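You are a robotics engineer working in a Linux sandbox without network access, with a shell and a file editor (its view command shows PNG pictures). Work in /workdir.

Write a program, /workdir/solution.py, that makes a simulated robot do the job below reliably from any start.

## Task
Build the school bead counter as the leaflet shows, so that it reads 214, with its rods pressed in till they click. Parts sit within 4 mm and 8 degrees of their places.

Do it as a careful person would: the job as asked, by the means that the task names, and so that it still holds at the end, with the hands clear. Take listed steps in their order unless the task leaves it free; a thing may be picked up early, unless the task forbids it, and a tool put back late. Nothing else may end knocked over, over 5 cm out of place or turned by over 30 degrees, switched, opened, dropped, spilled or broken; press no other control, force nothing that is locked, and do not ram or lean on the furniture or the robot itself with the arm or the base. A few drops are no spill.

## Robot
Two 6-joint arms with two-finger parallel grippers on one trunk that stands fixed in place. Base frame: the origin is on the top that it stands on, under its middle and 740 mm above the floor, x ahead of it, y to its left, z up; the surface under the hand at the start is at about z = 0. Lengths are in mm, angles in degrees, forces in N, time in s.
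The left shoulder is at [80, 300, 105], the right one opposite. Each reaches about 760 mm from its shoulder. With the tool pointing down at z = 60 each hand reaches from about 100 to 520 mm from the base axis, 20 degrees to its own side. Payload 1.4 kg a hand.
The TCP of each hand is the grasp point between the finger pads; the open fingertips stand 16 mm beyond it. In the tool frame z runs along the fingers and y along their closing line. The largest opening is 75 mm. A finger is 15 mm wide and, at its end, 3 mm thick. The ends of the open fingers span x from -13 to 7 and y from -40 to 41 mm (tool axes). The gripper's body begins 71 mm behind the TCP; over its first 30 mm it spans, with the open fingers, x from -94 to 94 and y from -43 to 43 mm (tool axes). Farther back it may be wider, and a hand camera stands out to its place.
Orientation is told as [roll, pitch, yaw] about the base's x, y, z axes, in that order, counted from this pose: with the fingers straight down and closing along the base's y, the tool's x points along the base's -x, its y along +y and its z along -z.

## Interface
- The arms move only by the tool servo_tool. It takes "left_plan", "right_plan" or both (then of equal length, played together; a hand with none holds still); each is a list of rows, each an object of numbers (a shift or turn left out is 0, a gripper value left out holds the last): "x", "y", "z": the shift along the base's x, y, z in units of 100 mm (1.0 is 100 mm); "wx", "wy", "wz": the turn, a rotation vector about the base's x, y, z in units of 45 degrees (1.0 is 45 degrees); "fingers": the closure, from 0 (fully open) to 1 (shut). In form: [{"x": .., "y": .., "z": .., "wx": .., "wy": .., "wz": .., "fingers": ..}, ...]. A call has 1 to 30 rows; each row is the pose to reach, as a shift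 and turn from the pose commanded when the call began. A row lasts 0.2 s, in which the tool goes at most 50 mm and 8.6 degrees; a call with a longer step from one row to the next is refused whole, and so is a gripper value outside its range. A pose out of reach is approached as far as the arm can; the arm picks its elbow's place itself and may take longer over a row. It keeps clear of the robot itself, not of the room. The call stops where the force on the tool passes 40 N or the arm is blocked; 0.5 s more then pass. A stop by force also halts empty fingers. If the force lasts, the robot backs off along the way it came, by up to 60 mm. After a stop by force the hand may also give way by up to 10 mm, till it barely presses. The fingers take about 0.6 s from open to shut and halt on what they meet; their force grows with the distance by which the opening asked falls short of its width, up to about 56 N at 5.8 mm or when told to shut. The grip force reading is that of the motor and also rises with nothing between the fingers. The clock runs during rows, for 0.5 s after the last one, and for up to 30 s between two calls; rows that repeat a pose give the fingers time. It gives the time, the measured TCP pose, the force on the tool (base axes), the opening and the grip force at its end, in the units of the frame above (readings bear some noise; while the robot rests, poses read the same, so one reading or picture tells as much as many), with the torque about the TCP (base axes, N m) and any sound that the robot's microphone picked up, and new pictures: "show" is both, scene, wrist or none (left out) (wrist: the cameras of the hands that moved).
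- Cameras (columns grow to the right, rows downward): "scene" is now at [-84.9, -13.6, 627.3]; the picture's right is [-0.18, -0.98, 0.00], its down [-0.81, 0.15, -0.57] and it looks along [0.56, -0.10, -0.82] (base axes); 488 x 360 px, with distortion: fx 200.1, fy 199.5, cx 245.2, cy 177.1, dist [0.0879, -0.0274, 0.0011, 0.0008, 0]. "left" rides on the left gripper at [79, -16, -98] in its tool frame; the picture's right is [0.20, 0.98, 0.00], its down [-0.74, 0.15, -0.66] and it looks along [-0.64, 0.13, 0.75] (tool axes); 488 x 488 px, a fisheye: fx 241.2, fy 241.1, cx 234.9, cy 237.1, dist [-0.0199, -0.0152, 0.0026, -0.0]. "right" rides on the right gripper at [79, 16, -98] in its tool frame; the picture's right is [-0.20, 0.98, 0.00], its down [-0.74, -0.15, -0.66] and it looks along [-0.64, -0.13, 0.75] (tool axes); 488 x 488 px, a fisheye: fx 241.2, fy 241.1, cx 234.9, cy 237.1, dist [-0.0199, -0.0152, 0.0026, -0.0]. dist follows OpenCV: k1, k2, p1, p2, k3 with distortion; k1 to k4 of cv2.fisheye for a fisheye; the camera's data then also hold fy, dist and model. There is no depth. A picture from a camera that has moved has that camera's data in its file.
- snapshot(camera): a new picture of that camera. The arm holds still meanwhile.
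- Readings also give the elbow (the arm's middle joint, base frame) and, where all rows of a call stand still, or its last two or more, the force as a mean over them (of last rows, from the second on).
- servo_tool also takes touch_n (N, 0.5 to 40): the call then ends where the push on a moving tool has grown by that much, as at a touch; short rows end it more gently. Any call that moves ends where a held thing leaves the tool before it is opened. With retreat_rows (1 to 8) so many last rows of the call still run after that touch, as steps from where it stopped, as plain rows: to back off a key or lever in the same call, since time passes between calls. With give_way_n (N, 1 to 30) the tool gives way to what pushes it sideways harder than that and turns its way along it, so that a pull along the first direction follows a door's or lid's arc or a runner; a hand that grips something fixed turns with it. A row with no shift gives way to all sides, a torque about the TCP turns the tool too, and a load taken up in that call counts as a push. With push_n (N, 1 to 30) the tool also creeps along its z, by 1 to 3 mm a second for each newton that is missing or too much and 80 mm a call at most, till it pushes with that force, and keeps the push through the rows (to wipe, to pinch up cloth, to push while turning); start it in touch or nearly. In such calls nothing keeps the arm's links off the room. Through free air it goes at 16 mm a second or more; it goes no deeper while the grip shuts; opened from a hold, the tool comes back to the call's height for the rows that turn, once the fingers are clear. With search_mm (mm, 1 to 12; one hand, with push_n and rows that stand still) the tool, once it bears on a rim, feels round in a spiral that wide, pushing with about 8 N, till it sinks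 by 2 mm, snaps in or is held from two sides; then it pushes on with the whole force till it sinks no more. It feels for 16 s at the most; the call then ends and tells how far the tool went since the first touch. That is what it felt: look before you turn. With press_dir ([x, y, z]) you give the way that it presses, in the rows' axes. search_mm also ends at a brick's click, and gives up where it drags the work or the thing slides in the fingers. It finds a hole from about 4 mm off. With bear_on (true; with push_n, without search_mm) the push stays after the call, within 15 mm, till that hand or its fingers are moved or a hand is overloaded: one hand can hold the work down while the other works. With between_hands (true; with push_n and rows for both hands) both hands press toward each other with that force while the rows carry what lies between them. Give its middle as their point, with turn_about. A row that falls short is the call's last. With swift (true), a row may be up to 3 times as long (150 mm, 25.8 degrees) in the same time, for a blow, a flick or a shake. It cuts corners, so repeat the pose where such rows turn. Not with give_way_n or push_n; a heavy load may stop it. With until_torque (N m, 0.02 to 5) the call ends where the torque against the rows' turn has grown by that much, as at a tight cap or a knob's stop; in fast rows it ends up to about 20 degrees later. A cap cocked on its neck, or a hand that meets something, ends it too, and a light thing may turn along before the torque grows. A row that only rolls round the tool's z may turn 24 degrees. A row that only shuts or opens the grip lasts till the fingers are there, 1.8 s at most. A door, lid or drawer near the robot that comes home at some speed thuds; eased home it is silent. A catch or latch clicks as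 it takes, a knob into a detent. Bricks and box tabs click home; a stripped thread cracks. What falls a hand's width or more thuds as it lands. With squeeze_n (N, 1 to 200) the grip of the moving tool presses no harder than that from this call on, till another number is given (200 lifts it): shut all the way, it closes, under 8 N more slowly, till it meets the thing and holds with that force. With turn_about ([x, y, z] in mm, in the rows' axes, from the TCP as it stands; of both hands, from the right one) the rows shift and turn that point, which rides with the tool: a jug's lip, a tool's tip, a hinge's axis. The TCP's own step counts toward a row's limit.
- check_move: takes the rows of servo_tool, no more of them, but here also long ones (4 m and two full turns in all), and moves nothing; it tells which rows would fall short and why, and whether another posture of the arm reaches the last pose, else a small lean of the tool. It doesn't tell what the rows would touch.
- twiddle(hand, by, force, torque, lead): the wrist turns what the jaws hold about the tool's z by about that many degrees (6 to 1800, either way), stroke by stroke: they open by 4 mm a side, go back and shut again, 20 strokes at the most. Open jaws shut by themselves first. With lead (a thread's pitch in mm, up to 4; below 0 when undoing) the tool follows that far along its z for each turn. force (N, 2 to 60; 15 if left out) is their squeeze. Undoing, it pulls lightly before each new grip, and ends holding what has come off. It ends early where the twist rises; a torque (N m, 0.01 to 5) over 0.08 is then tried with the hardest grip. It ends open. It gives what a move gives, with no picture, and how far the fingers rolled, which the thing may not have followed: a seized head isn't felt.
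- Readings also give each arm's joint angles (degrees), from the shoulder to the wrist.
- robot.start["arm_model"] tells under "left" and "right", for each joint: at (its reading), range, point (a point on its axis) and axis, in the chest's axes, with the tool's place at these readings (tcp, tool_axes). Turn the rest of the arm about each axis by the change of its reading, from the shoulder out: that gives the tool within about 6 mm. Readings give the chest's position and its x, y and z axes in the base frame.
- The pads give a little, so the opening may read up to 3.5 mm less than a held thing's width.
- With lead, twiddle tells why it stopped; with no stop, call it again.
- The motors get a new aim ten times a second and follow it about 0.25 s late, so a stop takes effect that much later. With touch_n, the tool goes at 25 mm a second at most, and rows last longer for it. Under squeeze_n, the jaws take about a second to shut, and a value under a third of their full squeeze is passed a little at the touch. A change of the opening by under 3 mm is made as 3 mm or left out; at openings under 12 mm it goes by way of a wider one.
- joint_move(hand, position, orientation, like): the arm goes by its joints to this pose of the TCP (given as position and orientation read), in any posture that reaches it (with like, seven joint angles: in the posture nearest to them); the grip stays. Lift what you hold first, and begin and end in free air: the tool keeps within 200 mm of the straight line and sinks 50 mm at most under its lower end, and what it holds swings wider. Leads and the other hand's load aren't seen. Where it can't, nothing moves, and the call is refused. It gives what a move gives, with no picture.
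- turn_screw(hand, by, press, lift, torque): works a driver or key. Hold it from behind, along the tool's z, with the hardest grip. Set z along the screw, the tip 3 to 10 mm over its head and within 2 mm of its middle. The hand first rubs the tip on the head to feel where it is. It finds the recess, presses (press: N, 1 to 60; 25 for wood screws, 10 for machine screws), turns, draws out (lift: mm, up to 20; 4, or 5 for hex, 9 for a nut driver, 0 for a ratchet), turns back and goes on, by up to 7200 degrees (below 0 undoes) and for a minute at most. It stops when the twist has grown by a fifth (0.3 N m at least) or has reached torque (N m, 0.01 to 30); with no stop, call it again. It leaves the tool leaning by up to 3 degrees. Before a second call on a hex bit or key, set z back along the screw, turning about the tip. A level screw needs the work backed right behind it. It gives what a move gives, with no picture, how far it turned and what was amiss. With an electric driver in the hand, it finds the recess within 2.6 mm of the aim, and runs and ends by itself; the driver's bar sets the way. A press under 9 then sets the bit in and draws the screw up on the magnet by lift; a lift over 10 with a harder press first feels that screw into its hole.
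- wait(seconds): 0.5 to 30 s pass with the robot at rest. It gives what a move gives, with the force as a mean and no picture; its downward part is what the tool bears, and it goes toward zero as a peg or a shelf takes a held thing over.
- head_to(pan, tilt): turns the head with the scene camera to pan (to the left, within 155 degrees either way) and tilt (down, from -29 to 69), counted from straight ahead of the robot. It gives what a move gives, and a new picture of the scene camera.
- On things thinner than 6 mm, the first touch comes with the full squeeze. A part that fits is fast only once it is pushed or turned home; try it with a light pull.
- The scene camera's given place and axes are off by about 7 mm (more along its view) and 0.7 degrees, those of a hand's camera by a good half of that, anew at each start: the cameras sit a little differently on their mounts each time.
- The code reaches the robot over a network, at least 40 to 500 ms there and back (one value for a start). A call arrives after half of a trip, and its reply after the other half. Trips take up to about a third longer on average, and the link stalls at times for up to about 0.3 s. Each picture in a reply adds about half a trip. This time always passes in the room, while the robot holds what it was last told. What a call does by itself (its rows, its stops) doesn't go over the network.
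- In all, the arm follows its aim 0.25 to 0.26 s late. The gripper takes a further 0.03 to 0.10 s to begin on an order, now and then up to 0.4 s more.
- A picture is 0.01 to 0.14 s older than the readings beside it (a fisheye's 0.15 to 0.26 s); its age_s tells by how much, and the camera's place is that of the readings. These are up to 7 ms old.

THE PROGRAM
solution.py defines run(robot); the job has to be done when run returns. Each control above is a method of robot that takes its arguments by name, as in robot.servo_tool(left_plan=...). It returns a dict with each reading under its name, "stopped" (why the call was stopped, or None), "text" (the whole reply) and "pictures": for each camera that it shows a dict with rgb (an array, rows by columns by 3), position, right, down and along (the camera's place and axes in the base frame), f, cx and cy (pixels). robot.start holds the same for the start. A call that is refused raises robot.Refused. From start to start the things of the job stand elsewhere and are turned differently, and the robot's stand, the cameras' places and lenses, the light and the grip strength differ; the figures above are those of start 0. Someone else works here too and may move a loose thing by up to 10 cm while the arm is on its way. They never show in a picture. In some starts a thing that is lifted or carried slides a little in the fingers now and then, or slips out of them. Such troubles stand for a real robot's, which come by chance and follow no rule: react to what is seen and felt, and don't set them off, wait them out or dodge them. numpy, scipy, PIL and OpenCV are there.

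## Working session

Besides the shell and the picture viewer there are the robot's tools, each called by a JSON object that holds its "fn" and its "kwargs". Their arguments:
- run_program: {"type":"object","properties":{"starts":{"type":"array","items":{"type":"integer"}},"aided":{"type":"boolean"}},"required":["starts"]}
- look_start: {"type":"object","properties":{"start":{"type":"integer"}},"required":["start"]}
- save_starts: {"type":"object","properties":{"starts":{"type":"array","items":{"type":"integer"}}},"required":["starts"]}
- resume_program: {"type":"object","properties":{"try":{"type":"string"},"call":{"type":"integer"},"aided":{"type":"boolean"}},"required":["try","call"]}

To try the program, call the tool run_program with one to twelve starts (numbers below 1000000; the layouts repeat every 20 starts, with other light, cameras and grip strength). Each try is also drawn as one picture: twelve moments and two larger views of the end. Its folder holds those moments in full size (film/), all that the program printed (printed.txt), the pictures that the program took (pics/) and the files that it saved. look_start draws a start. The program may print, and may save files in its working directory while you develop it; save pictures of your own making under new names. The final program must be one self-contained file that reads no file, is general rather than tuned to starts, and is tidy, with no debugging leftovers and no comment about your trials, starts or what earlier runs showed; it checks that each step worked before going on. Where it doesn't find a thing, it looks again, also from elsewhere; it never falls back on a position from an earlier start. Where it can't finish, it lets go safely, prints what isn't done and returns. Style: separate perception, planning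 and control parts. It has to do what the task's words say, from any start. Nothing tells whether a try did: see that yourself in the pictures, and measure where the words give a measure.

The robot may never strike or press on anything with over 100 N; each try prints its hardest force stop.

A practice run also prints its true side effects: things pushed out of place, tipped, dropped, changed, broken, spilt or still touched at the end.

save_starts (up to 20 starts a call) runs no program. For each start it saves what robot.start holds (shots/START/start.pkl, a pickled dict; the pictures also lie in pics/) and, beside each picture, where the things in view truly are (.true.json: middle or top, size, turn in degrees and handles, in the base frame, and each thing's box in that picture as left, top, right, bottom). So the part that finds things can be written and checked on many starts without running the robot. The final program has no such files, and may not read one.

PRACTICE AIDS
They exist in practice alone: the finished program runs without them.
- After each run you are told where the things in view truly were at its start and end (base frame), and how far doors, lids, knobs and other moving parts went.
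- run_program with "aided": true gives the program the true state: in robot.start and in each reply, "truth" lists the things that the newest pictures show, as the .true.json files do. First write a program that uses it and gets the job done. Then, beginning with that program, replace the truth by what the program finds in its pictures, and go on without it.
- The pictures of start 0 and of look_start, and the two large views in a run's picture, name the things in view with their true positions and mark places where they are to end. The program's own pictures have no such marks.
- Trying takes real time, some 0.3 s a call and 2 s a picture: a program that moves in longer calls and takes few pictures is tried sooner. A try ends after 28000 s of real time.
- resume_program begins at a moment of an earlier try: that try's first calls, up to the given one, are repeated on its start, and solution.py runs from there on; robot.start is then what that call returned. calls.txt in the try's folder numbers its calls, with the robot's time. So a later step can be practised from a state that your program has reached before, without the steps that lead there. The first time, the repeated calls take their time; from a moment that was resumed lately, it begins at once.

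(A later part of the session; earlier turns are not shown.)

```bash
cd /workdir; ls -la src dev; wc -l src/*.py; cat dev/mk.sh; cat src/00*.py src/10*.py
```

```text
dev:
total 192
drwxr-xr-x  2 agent agent  4096 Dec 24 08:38 .
drwxr-xr-x 11 agent agent  4096 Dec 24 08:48 ..
-rw-r--r--  1 agent agent  1196 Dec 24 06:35 L.py
-rw-r--r--  1 agent agent   832 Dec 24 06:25 a2.py
-rw-r--r--  1 agent agent  1319 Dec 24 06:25 a2b.py
-rw-r--r--  1 agent agent  2716 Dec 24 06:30 a3.py
-rw-r--r--  1 agent agent   663 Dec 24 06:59 a5.py
-rw-r--r--  1 agent agent 12263 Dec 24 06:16 cal14.pkl
-rw-r--r--  1 agent agent 12263 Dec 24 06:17 cal14b.pkl
-rw-r--r--  1 agent agent  5772 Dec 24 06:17 calib.py
-rw-r--r--  1 agent agent  1840 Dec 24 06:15 cam.py
-rw-r--r--  1 agent agent  2397 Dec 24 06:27 col.py
-rw-r--r--  1 agent agent  5458 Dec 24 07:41 dbg.py
-rw-r--r--  1 agent agent  1791 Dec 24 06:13 e1.py
-rw-r--r--  1 agent agent  1239 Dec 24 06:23 e2.py
-rw-r--r--  1 agent agent  3964 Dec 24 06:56 e3.py
-rw-r--r--  1 agent agent  6277 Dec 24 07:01 e4.py
-rw-r--r--  1 agent agent  5142 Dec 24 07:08 e5.py
-rw-r--r--  1 agent agent  1282 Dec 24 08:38 e6.py
-rw-r--r--  1 agent agent  1750 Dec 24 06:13 explib.py
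-rw-r--r--  1 agent agent  1140 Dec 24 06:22 fastkin.py
-rw-r--r--  1 agent agent  2003 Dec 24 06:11 kin.py
-rw-r--r--  1 agent agent  1286 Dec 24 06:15 lib.py
-rwxr-xr-x  1 agent agent   180 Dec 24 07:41 mk.sh
-rw-r--r--  1 agent agent  2106 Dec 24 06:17 model.py
-rw-r--r--  1 agent agent   744 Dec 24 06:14 mont.py
-rw-r--r--  1 agent agent   316 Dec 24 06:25 p14.pkl
-rw-r--r--  1 agent agent   337 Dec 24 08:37 q.py
-rw-r--r--  1 agent agent   610 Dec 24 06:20 reach.py
-rw-r--r--  1 agent agent   562 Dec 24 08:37 scan.py
-rw-r--r--  1 agent agent  1341 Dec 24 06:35 t1.py
-rw-r--r--  1 agent agent  4255 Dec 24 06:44 t2.py
-rw-r--r--  1 agent agent   905 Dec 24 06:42 t3.py
-rw-r--r--  1 agent agent  1856 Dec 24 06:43 t4.py
-rw-r--r--  1 agent agent  1484 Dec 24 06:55 t5.py
-rw-r--r--  1 agent agent  2517 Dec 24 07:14 t6.py
-rw-r--r--  1 agent agent   733 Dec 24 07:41 t7.py
-rw-r--r--  1 agent agent  4086 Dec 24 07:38 tp.py
-rw-r--r--  1 agent agent   594 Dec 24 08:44 x.py

src:
total 116
drwxr-xr-x  2 agent agent  4096 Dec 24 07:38 .
drwxr-xr-x 11 agent agent  4096 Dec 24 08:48 ..
-rw-r--r--  1 agent agent 13643 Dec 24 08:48 10_geometry.py
-rw-r--r--  1 agent agent 11499 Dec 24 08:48 20_parts.py
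-rw-r--r--  1 agent agent 22906 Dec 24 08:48 30_vision.py
-rw-r--r--  1 agent agent 13541 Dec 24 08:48 35_scene.py
-rw-r--r--  1 agent agent 15047 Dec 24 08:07 40_planning.py
-rw-r--r--  1 agent agent 13341 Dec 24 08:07 50_control.py
-rw-r--r--  1 agent agent  5814 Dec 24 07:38 60_task.py
  333 src/10_geometry.py
  281 src/20_parts.py
  429 src/30_vision.py
  267 src/35_scene.py
  289 src/40_planning.py
  283 src/50_control.py
  135 src/60_task.py
 2017 total
#!/bin/bash
cd /workdir; if [ "$1" = final ]; then cat src/*.py > solution.py; else cat src/*.py dev/dbg.py > solution.py; fi; python3 -m py_compile solution.py; wc -l solution.py
"""Builds the school bead counter so that it reads 214.

The program has four parts:
  models      the arms' kinematics and errors, and the shapes of the parts;
  perception  finds the parts and fits their outlines, which also calibrates arms and cameras;
  planning    chooses grips and ways that are within reach and clear of other things;
  control     moves the hands and runs the leaflet's steps, checking each one.
Lengths are in mm, angles in degrees, forces in N; poses are 4 x 4 matrices.
"""
import functools
import itertools

import cv2
import numpy as np
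from scipy import ndimage

# ======================================================================================
# Geometry
# ======================================================================================

EX, EY, EZ = np.eye(3)
TOOL_DOWN = np.diag([-1.0, 1.0, -1.0])
WIDEST = 75.0


def unit(v):
    return v / (np.linalg.norm(v, axis=-1, keepdims=True) + 1e-12)


def wrap(angle):
    return (angle + 180.0) % 360.0 - 180.0


def rotation(turn):
    """The rotation matrix of a rotation vector in degrees."""
    return cv2.Rodrigues(np.radians(np.asarray(turn, float)))[0]


def turn_of(matrix):
    """The rotation vector, in degrees, of a rotation matrix."""
    skew = np.array([matrix[2, 1] - matrix[1, 2], matrix[0, 2] - matrix[2, 0], matrix[1, 0] - matrix[0, 1]])
    return unit(skew) * np.degrees(np.arctan2(np.linalg.norm(skew), np.trace(matrix[:3, :3]) - 1))


def turn_between(a, b):
    """The shortest rotation vector that takes direction a to direction b."""
    axis = np.cross(a, b)
    return unit(axis) * np.degrees(np.arctan2(np.linalg.norm(axis), np.dot(a, b)))


def frame(position=(0, 0, 0), axes=np.eye(3)):
    pose = np.eye(4)
    pose[:3, :3], pose[:3, 3] = axes, position
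    return pose


def flat_frame(position, heading=0.0):
    return frame(position, rotation(EZ * heading))


def inverse(pose):
    return frame(-pose[:3, :3].T @ pose[:3, 3], pose[:3, :3].T)


def apply(pose, points):
    return np.asarray(points, float) @ pose[:3, :3].T + pose[:3, 3]


def shifted(pose, shift):
    return frame(pose[:3, 3] + shift, pose[:3, :3])


def between(a, b, share):
    """The pose a share of the straight way from pose a to pose b."""
    turn = turn_of(b[:3, :3] @ a[:3, :3].T)
    return frame(a[:3, 3] + share * (b[:3, 3] - a[:3, 3]), rotation(share * turn) @ a[:3, :3])


def gap_between(a, b):
    """The distance and the angle from pose a to pose b."""
    return np.linalg.norm(b[:3, 3] - a[:3, 3]), np.linalg.norm(turn_of(b[:3, :3] @ a[:3, :3].T))


def bearing(v):
    return np.degrees(np.arctan2(v[1], v[0]))


def direction(heading):
    return rotation(EZ * heading) @ EX


def attitude(heading, lean):
    """Tool axes with a level closing line and the fingers leaning from straight down toward heading."""
    return rotation(EZ * heading) @ rotation(-EY * lean) @ TOOL_DOWN


def ring(radius, z, count):
    angles = np.linspace(0, 2 * np.pi, count, endpoint=False)
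    return np.c_[radius * np.cos(angles), radius * np.sin(angles), np.full(count, float(z))]


def motions(twists, point):
    """How a point moves with each of the twists: 3 x n."""
    return twists[:3] + np.cross(twists[3:].T, point).T


def shift_twists(axes):
    """The twists (6 x n, about the base frame's origin) of 1 mm along each of the axes (n x 3)."""
    return np.vstack([axes.T, np.zeros_like(axes.T)])


def turn_twists(axes, points):
    """The twists of one degree about each of the axes through the points."""
    return np.radians(np.vstack([np.cross(points, axes).T, axes.T]))


# ======================================================================================
# Models: what is believed about arms, cameras and parts
# ======================================================================================

class Belief:
    """One Gaussian over all errors of arms and cameras and all poses of parts."""

    def __init__(self):
        self.mean = np.zeros(0)
        self.cov = np.zeros((0, 0))

    def add(self, sigma):
        block = np.arange(len(sigma)) + len(self.mean)
        self.mean = np.pad(self.mean, (0, len(sigma)))
        self.cov = np.pad(self.cov, (0, len(sigma)))
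        self.loosen(block, sigma)
        return block

    def fade(self, block, keep, sigma):
        """Keeps only a share of what is known about a block and makes up the rest with sigma."""
        self.mean[block] *= keep
        self.cov[block, :] *= keep
        self.cov[:, block] *= keep
        self.loosen(block, np.sqrt(1 - keep ** 2) * np.asarray(sigma))

    def loosen(self, block, sigma, ways=None):
        """Adds doubt of sigma along each entry of a block, or else along each column of ways."""
        modes = (np.eye(len(block)) if ways is None else ways) * sigma
        self.cov[np.ix_(block, block)] += modes @ modes.T

    def freeze(self, block):
        """Takes the present values of a block as exact."""
        self.correct(self.save(), np.eye(len(self.mean))[block], np.zeros(len(block)), np.full(len(block), 1e6))

    def save(self):
        return self.mean.copy(), self.cov.copy()

    def restore(self, saved):
        self.mean, self.cov = saved[0].copy(), saved[1].copy()

    def correct(self, prior, jacobian, miss, weight):
        """One iteration of a Kalman update of the saved prior; miss is measured less predicted."""
        mean, cov = prior
        used = np.flatnonzero(np.abs(jacobian).sum(0))
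        jacobian = jacobian[:, used]
        information = jacobian.T @ (jacobian * weight[:, None])
        pull = jacobian.T @ (weight * (miss + jacobian @ (self.mean - mean)[used]))
        gain = cov[:, used] @ np.linalg.inv(np.eye(len(used)) + information @ cov[np.ix_(used, used)])
        self.mean = mean + gain @ pull
        cov = cov - gain @ information @ cov[used, :]
        self.cov = (cov + cov.T) / 2


class Kinematics:
    """Closed-form kinematics of one arm: a turning foot, three pitch joints, a side joint and a roll."""
    SHOULDER = np.array([20.0, 0.0, 105.0])
    UPPER_ARM = np.array([0.0, 0.0, 264.0])
    FOREARM = np.array([-60.0, 0.0, 245.0])
    WRIST = np.array([0.0, 0.0, 74.0])
    HAND = np.array([-44.0, 0.0, -165.5])
    LOW = np.array([-145.0, -88.0, 28.0, -88.0, -88.0, -118.0])
    HIGH = np.array([145.0, 118.0, 175.0, 88.0, 88.0, 118.0])

    def __init__(self, foot):
        self.foot = np.array([foot[0], foot[1], 0.0])

    def chain(self, joints):
        """The tool's pose, and a point on and the direction of each joint's axis."""
        yaw = rotation(EZ * joints[0])
        upper, fore, wrist = (yaw @ rotation(EY * pitch) for pitch in np.cumsum(joints[1:4]))
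        shoulder = self.foot + yaw @ self.SHOULDER
        elbow = shoulder + upper @ self.UPPER_ARM
        knuckle = elbow + fore @ self.FOREARM
        centre = knuckle + wrist @ self.WRIST
        side = wrist @ TOOL_DOWN @ rotation(EX * joints[4])
        roll = side @ rotation(EZ * joints[5])
        points = np.array([self.foot, shoulder, elbow, knuckle, centre, centre])
        axes = np.array([EZ, yaw[:, 1], yaw[:, 1], yaw[:, 1], side[:, 0], side[:, 2]])
        return frame(centre + roll @ self.HAND, roll @ TOOL_DOWN), points, axes

    def joints(self, pose):
        """Joint angles for a pose; beyond the arm's reach the elbow comes out straight."""
        roll = pose[:3, :3] @ TOOL_DOWN
        centre = pose[:3, 3] - roll @ self.HAND - self.foot
        yaw = bearing(centre)
        local = rotation(-EZ * yaw) @ roll
        pitch = np.degrees(np.arctan2(local[0, 2], local[2, 2]))
        span = rotation(-EZ * yaw) @ centre + rotation(EY * pitch) @ self.WRIST - self.SHOULDER
        upper, fore, reach = (np.linalg.norm(v) for v in (self.UPPER_ARM, self.FOREARM, span))
        bend = np.arccos(np.clip((reach ** 2 - upper ** 2 - fore ** 2) / (2 * upper * fore), -1, 1))
        lead = np.arctan2(fore * np.sin(bend), upper + fore * np.cos(bend))
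        shoulder = np.degrees(np.arctan2(span[0], span[2]) - lead)
        elbow = np.degrees(bend - np.arctan2(self.FOREARM[0], self.FOREARM[2]))
        return np.array([yaw, shoulder, elbow, wrap(pitch + 180 - shoulder - elbow),
                         np.degrees(np.arcsin(np.clip(-local[1, 2], -1, 1))), bearing(local[1, 1::-1])])

    def margin(self, joints):
        """Degrees left to the nearest joint limit."""
        return min((joints - self.LOW).min(), (self.HIGH - joints).min())


class Arm:
    """Where a hand truly is, given its readings: joint offsets, sag, play and a constant shift."""
    OFFSET_SIGMA = np.array([0.8, 1.2, 1.2, 3.0, 3.0, 2.5])
    SLACK_SIGMA = np.array([0.07, 0.07, 0.1, 0.15, 0.15, 0.15])
    SAG = np.array([0.1, 0.1, 0.3])
    SAG_SIGMA = np.array([0.08, 0.12, 0.3])
    LINK_WEIGHTS = np.array([14.0, 10.0, 13.0])
    PLAY = 0.13

    def __init__(self, belief, side, foot, reading):
        self.belief, self.side = belief, side
        self.kinematics = Kinematics(foot)
        self.foot = self.kinematics.foot
        self.offset = belief.add(self.OFFSET_SIGMA)
        self.slack = belief.add(self.SLACK_SIGMA)
        self.sag = belief.add(self.SAG_SIGMA)
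        self.play = belief.add([0.08])
        self.shift = belief.add([12.0, 12.0, 8.0])
        self.reading = reading
        self.opening = WIDEST
        self.load = None
        self.swing = 0.0
        self._joints = self.kinematics.joints(reading)

    def moved_to(self, reading):
        """Takes a new reading; what was known of the passing errors fades with the way gone."""
        joints = self.kinematics.joints(reading)
        travel = joints - self._joints
        self.swing = np.clip(self.swing + travel[0] / self.PLAY, -1, 1)
        self.belief.fade(self.slack, np.exp(-np.abs(travel).max() / 25), self.SLACK_SIGMA)
        self.reading, self._joints = reading, joints

    def _loads(self, joints):
        """Gravity's torque (N m) on the three pitch joints."""
        tool, points, axes = self.kinematics.chain(joints)
        out = np.cross(axes[1], EZ)
        reach = np.append(points[1:4] @ out, tool[:3, 3] @ out) / 1000
        middles = (reach[:-1] + reach[1:]) / 2
        return np.array([self.LINK_WEIGHTS[i:] @ (middles[i:] - reach[i]) for i in range(3)])

    def _joint_errors(self, joints):
        mean = self.belief.mean
        errors = mean[self.offset] + mean[self.slack]
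        errors[0] -= (self.PLAY + mean[self.play][0]) * self.swing
        errors[1:4] += (self.SAG + mean[self.sag]) * self._loads(joints)
        return errors

    def pose(self):
        joints = self._joints + self._joint_errors(self._joints)
        return shifted(self.kinematics.chain(joints)[0], self.belief.mean[self.shift])

    def twists(self):
        """How the true pose changes with each entry of the belief."""
        _, points, axes = self.kinematics.chain(self._joints + self._joint_errors(self._joints))
        turns = turn_twists(axes, points + self.belief.mean[self.shift])
        twists = np.zeros((6, len(self.belief.mean)))
        twists[:, self.offset] = twists[:, self.slack] = turns
        twists[:, self.sag] = turns[:, 1:4] * self._loads(self._joints)
        twists[:, self.play] = -turns[:, :1] * self.swing
        twists[:, self.shift] = shift_twists(np.eye(3))
        return twists

    def joints_for(self, pose):
        """The joint readings at which the hand truly has this pose."""
        joints = self.kinematics.joints(shifted(pose, -self.belief.mean[self.shift]))
        return joints - self._joint_errors(joints)

    def reading_for(self, pose):
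        return self.kinematics.chain(self.joints_for(pose))[0]

    def margin(self, pose):
        """Degrees left to the nearest joint limit at this true pose."""
        joints = self.kinematics.joints(shifted(pose, -self.belief.mean[self.shift]))
        return self.kinematics.margin(joints - self.belief.mean[self.offset])


class Body:
    """A rigid thing whose pose, in its parent's frame or else the base frame, is part of the belief."""

    def __init__(self, belief, pose=np.eye(4), sigma=np.zeros(6), parent=None):
        self.belief = belief
        self.block = belief.add(np.zeros(6))
        self.origin, self.parent, self.pivot = pose, parent, np.zeros(3)
        self.loosen(sigma)

    def place(self, pose, sigma, parent=None, pivot=(0, 0, 0)):
        """Starts anew from this pose in the parent's frame."""
        self.origin, self.parent, self.pivot = pose, parent, np.asarray(pivot, float)
        self.belief.fade(self.block, 0.0, np.zeros(6))
        self.loosen(sigma)

    def loosen(self, sigma):
        """Adds doubt: three shifts along the body's axes, and three turns about them through its pivot."""
        axes = self.local_pose()[:3, :3].T
        turns = np.vstack([np.radians(np.cross(self.pivot @ axes, axes)).T, axes.T])
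        self.belief.loosen(self.block, np.asarray(sigma, float), np.hstack([shift_twists(axes), turns]))

    def local_pose(self):
        change = self.belief.mean[self.block]
        return frame(self.origin[:3, 3] + change[:3], rotation(change[3:]) @ self.origin[:3, :3])

    def pose(self):
        return self.local_pose() if self.parent is None else self.parent.pose() @ self.local_pose()

    def position(self):
        return self.pose()[:3, 3]

    def twists(self):
        if self.parent is None:
            axes, twists = np.eye(3), np.zeros((6, len(self.belief.mean)))
        else:
            axes, twists = self.parent.pose()[:3, :3].T, self.parent.twists()
        twists[:, self.block] = np.hstack([shift_twists(axes), turn_twists(axes, self.position())])
        return twists

cat: 'src/00*.py': No such file or directory
```

```bash
cd /workdir; cat src/20*.py
```

```text
def straight_edge(start, end, outward, spacing, trim=2.0):
    """Outline samples along a straight edge: rows of point, tangent and outward direction."""
    start, end = np.asarray(start, float), np.asarray(end, float)
    along = unit(end - start)
    count = max(2, int(np.linalg.norm(end - start) / spacing))
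    points = np.linspace(start + trim * along, end - trim * along, count)
    return np.stack(np.broadcast_arrays(points, along, np.asarray(outward, float)), axis=1)


def round_edge(centre, radius, count):
    """Outline samples round a level circle."""
    outward = ring(1, 0, count)
    return np.stack([centre + radius * outward, np.cross(EZ, outward), outward], axis=1)


def silhouette(cloud, eye, angles, first=EZ):
    """Outline samples of a convex cloud of points, at these angles from the direction first."""
    sight = unit(cloud.mean(0) - eye)
    across = unit(np.cross(sight, first + 1e-6))
    outward = np.outer(np.cos(np.radians(angles)), np.cross(across, sight)) + np.outer(np.sin(np.radians(angles)), across)
    rays = (cloud - eye) / ((cloud - eye) @ sight)[:, None]
    return np.stack([cloud[np.argmax(rays @ outward.T, axis=0)], np.cross(sight, outward), outward], axis=1)


def top_edges(half, eye, spacing):
    """Outline samples of a box's top, without the edges whose side is seen as a mere sliver."""
    edges = []
    for out, along in ((EX, EY), (-EX, EY), (EY, EX), (-EY, EX)):
        middle = half * (out + EZ)
        if not -0.003 < 2 * half[2] * (eye - middle) @ out / np.sum((eye - middle) ** 2) < 0.014:
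            edges.append(straight_edge(middle - half * along, middle + half * along, out, spacing))
    return edges


class Solid:
    """A box or cylinder at a fixed pose, for tests of clearance and of sight."""

    def __init__(self, pose, half, is_round=False):
        self.pose, self.half, self.is_round = pose, np.asarray(half, float), is_round
        self._inverse = inverse(pose)

    def distance(self, points):
        local = np.abs(apply(self._inverse, points))
        if self.is_round:
            beyond = np.stack([np.hypot(local[..., 0], local[..., 1]), local[..., 2]], -1) - self.half[1:]
        else:
            beyond = local - self.half
        return np.linalg.norm(np.maximum(beyond, 0), axis=-1) + np.minimum(beyond.max(-1), 0)

    def hides(self, eye, points, margin):
        """Which points lie behind or in this solid, widened sideways by margin, as seen from eye."""
        eye, points = apply(self._inverse, eye), apply(self._inverse, points)
        half, rays = self.half + margin * np.array([1, 1, 0.3]), points - eye + 1e-9
        near, far = (-half - eye) / rays, (half - eye) / rays
        enter, leave = np.minimum(near, far).max(-1), np.maximum(near, far).min(-1)
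        if self.is_round:
            square = np.sum(rays[..., :2] ** 2, -1)
            nearest = -(rays[..., :2] @ eye[:2]) / square
            chord = np.sqrt(np.maximum(nearest ** 2 + (half[0] ** 2 - eye[:2] @ eye[:2]) / square, 0))
            enter, leave = np.maximum(enter, nearest - chord), np.minimum(leave, nearest + chord)
        return (enter < leave) & (enter < 1) & (leave > 0)


class Part(Body):
    """A body with a shape: a box or an upright cylinder about its own origin.

    known tells that it has had a place, lost that this place is in doubt. swell is how far outside
    the shape its edges show in pictures, and spine is half the line along which it can be gripped.
    """
    name = "part"
    half = np.zeros(3)
    spine = np.zeros(3)
    is_round = False
    colour = None
    least_support = 0.5
    edge_sigma = 0.6
    SWELL_SIGMA = [0.3]

    def __init__(self, belief, parent=None):
        super().__init__(belief, parent=parent)
        self.swell = belief.add(self.SWELL_SIGMA)
        self.known, self.lost = False, True

    def root(self):
        """The part that this one stands in or on, or else this part itself."""
        return self.parent.root() if isinstance(self.parent, Part) else self

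    def outline(self, eye):
        """Samples of the edges that show from eye, in the part's own frame."""
        raise NotImplementedError

    def solids(self):
        return [Solid(self.pose(), self.half, self.is_round)]

    def covers(self, point, margin=0.0):
        """Whether the point lies under or over the part."""
        return bool(np.all(np.abs(apply(inverse(self.pose()), point))[:2] < self.half[:2] + margin))

    def heading(self):
        return bearing(self.pose()[:3, 0])

    def underside(self):
        return apply(self.pose(), -self.half[2] * EZ)


COLUMNS = (("red", 2), ("yellow", 1), ("green", 4))


class Base(Part):
    """The wooden base with its three holes, which are counted along its x.

    sense is positive once its labels have shown that x runs from the hundreds to the units.
    """
    name = "base"
    half = np.array([100.0, 40.0, 15.0])
    least_support = 0.68
    PITCH = 60.0
    HOLE_DEPTH = 20.0

    def __init__(self, belief):
        super().__init__(belief)
        self.rods = [None, None, None]
        self.stacks = [[], [], []]
        self.sense = 0.0

    def mouth(self, hole):
        """The middle of a hole's mouth in the base's frame."""
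        return np.array([(hole - 1) * self.PITCH, 0.0, self.half[2]])

    def hole_of(self, column):
        return column if self.sense > 0 else 2 - column

    def place_for(self, part, hole=1):
        """Where the middle of a further rod, bead or rail belongs, in the base's frame."""
        if isinstance(part, Bead):
            return self.mouth(hole) + (2 * len(self.stacks[hole]) + 1) * part.half[2] * EZ
        foot = self.mouth(hole) - self.HOLE_DEPTH * EZ
        return foot + (part.half[2] if isinstance(part, Rod) else 2 * Rod.half[2] + part.half[2] - part.SOCKET_DEPTH) * EZ

    def attach(self, part, hole):
        part.place(frame(self.place_for(part, hole)), part.SEATED_SIGMA, self, -part.half[2] * EZ)
        if isinstance(part, Bead):
            self.stacks[hole].append(part)
        elif isinstance(part, Rod):
            self.rods[hole] = part

    def detach(self, part):
        self.rods = [None if rod is part else rod for rod in self.rods]
        self.stacks = [[bead for bead in stack if bead is not part] for stack in self.stacks]

    def outline(self, eye):
        holes = [round_edge(self.mouth(i) - 1.4 * EZ, 5.4, 12) for i in range(3) if self.rods[i] is None]
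        return np.vstack(top_edges(self.half, eye, 5.0) + holes)


class Rod(Part):
    name = "rod"
    half = np.array([5.0, 5.0, 75.0])
    spine = 72 * EZ
    is_round = True
    least_support = 0.45
    HELD_SIGMA = np.array([0.8, 0.3, 1.5, 0.5, 0.7, 0.0])
    SEATED_SIGMA = np.array([0.2, 0.2, 0.3, 0.7, 0.7, 0.0])
    _END = np.vstack([ring(4.3, 75.0, 36), ring(5.0, 74.3, 36)])

    def outline(self, eye):
        facing = unit(eye * [1, 1, 0])
        sine = min(0.9, self.half[0] / np.hypot(*eye[:2]))
        edges = []
        for sign in (1, -1):
            out = facing * sine + sign * np.cross(EZ, facing) * np.sqrt(1 - sine ** 2)
            edges.append(straight_edge(5 * out - 74 * EZ, 5 * out + 74 * EZ, out, 3.0))
            edges.append(silhouette(sign * self._END, eye, np.linspace(-45, 45, 7), sign * EZ))
        return np.vstack(edges)


class Bead(Part):
    half = np.array([17.0, 17.0, 6.5])
    is_round = True
    least_support = 0.45
    edge_sigma = 1.2
    HELD_SIGMA = np.array([1.2, 0.4, 1.5, 0.7, 2.0, 0.0])
    SEATED_SIGMA = np.array([0.8, 0.8, 0.5, 0.5, 0.5, 0.0])
    _HULL = np.vstack([ring(13.6 + 3.2 * np.cos(angle), sign * (3.3 + 3.2 * np.sin(angle)), 72)
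                       for sign in (1, -1) for angle in np.linspace(0, np.pi / 2, 5)])

    def __init__(self, belief, colour):
        super().__init__(belief)
        self.colour, self.name = colour, colour + " bead"

    def outline(self, eye):
        return silhouette(self._HULL, eye, np.arange(0, 360, 7.5))


class Rail(Part):
    name = "rail"
    half = np.array([82.5, 13.0, 9.0])
    spine = 72 * EX
    colour = "blue"
    HELD_SIGMA = np.array([1.5, 0.4, 1.5, 0.7, 2.0, 0.7])
    SEATED_SIGMA = np.array([2.0, 2.0, 3.0, 1.5, 2.0, 1.0])
    ROUNDING = 0.4
    SOCKET_DEPTH = 10.0

    def outline(self, eye):
        edges = []
        faces = [sign * axis for axis in np.eye(3) for sign in (1, -1)]
        for a, b in itertools.combinations(faces, 2):
            if a @ b == 0 and (eye @ a > self.half @ np.abs(a)) != (eye @ b > self.half @ np.abs(b)):
                middle, along = (self.half - self.ROUNDING) * (a + b), self.half * np.cross(a, b)
                edges.append(straight_edge(middle - along, middle + along, unit(a + b), 3.0))
        return np.vstack(edges)


class Tray(Part):
    """A white tray with a low rim."""
    colour = "white"
    least_support = 0.6
    FLOOR = 4.0

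    def __init__(self, belief, name, length, width):
        super().__init__(belief)
        self.name, self.half = name, np.array([length, width, 13.0]) / 2

    def outline(self, eye):
        edges = []
        for out, along in ((EX, EY), (-EX, EY), (EY, EX), (-EY, EX)):
            middle = self.half * (out + EZ)
            if (eye - middle) @ out < 0.2 * eye[2]:
                edges.append(straight_edge(middle - self.half * along, middle + self.half * along, out, 8.0, 14.0))
        return np.vstack(edges)

    def solids(self):
        return [Solid(self.pose() @ frame((self.half - 2.0) * out), self.half * (1 - np.abs(out)) + 2.0 * np.abs(out))
                for out in (EX, -EX, EY, -EY)]


class Holder(Part):
    """The block in the rod tray in which the rods stand."""
    name = "rod holder"
    half = np.array([75.0, 15.0, 13.0])
    least_support = 0.4
    OFF_MIDDLE = 40.0
    PITCH = 55.0
    HOLE_DEPTH = 24.0

    def mouth(self, hole):
        return np.array([(hole - 1) * self.PITCH, 0.0, self.half[2]])

    def outline(self, eye):
        return np.vstack(top_edges(self.half, eye, 5.0))


class Fingers(Part):
    """The two fingers of a hand, which show where its camera sits relative to them."""
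    colour = "dark"
    FRONT = np.array([[5.0, 3.2, 16.0], [5.1, 7.9, -11.0], [5.2, 21.9, -45.0]])
    BACK = np.array([[-6.9, 0.1, 16.0], [-41.3, 1.9, -22.0]])
    SWELL_SIGMA = [0.05]

    def _both(self, points):
        return [(points + EY * self.parent.opening / 2) * [1, sign, 1] for sign in (1, -1)]

    def outline(self, eye):
        edges = []
        for front, back in zip(self._both(self.FRONT), self._both(self.BACK)):
            out = EY * np.sign(front[0, 1])
            edges += [straight_edge(a, b, out, 2.0) for a, b in zip(front, front[1:])]
            edges.append(straight_edge(back[0], back[1], -out, 2.5, 4.0))
            edges.append(straight_edge(front[0] * [1, 0, 1] + back[0] * EY, front[0], EZ, 0.7, 0.6))
        return np.vstack(edges)

    def hulls(self):
        """Convex clouds of points that together cover the gripper, in the tool's frame."""
        levels = [np.array([[x, y, z] for x in (back, 5.5) for y in (0.0, thick)])
                  for z, back, thick in ((16.3, -7.3, 3.3), (-11.0, -32.0, 8.0), (-53.0, -72.0, 25.0), (-66.0, -88.0, 25.0))]
        pieces = [piece for a, b in zip(levels, levels[1:]) for piece in self._both(np.vstack([a, b]))]
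        rack = np.array(list(itertools.product((-92.0, 7.0), (-42.0, 42.0), (-63.0, -92.0))))
        return pieces + [rack, np.array(list(itertools.product((-70.0, -15.0), (-30.0, 30.0), (-85.0, -170.0))))]
```

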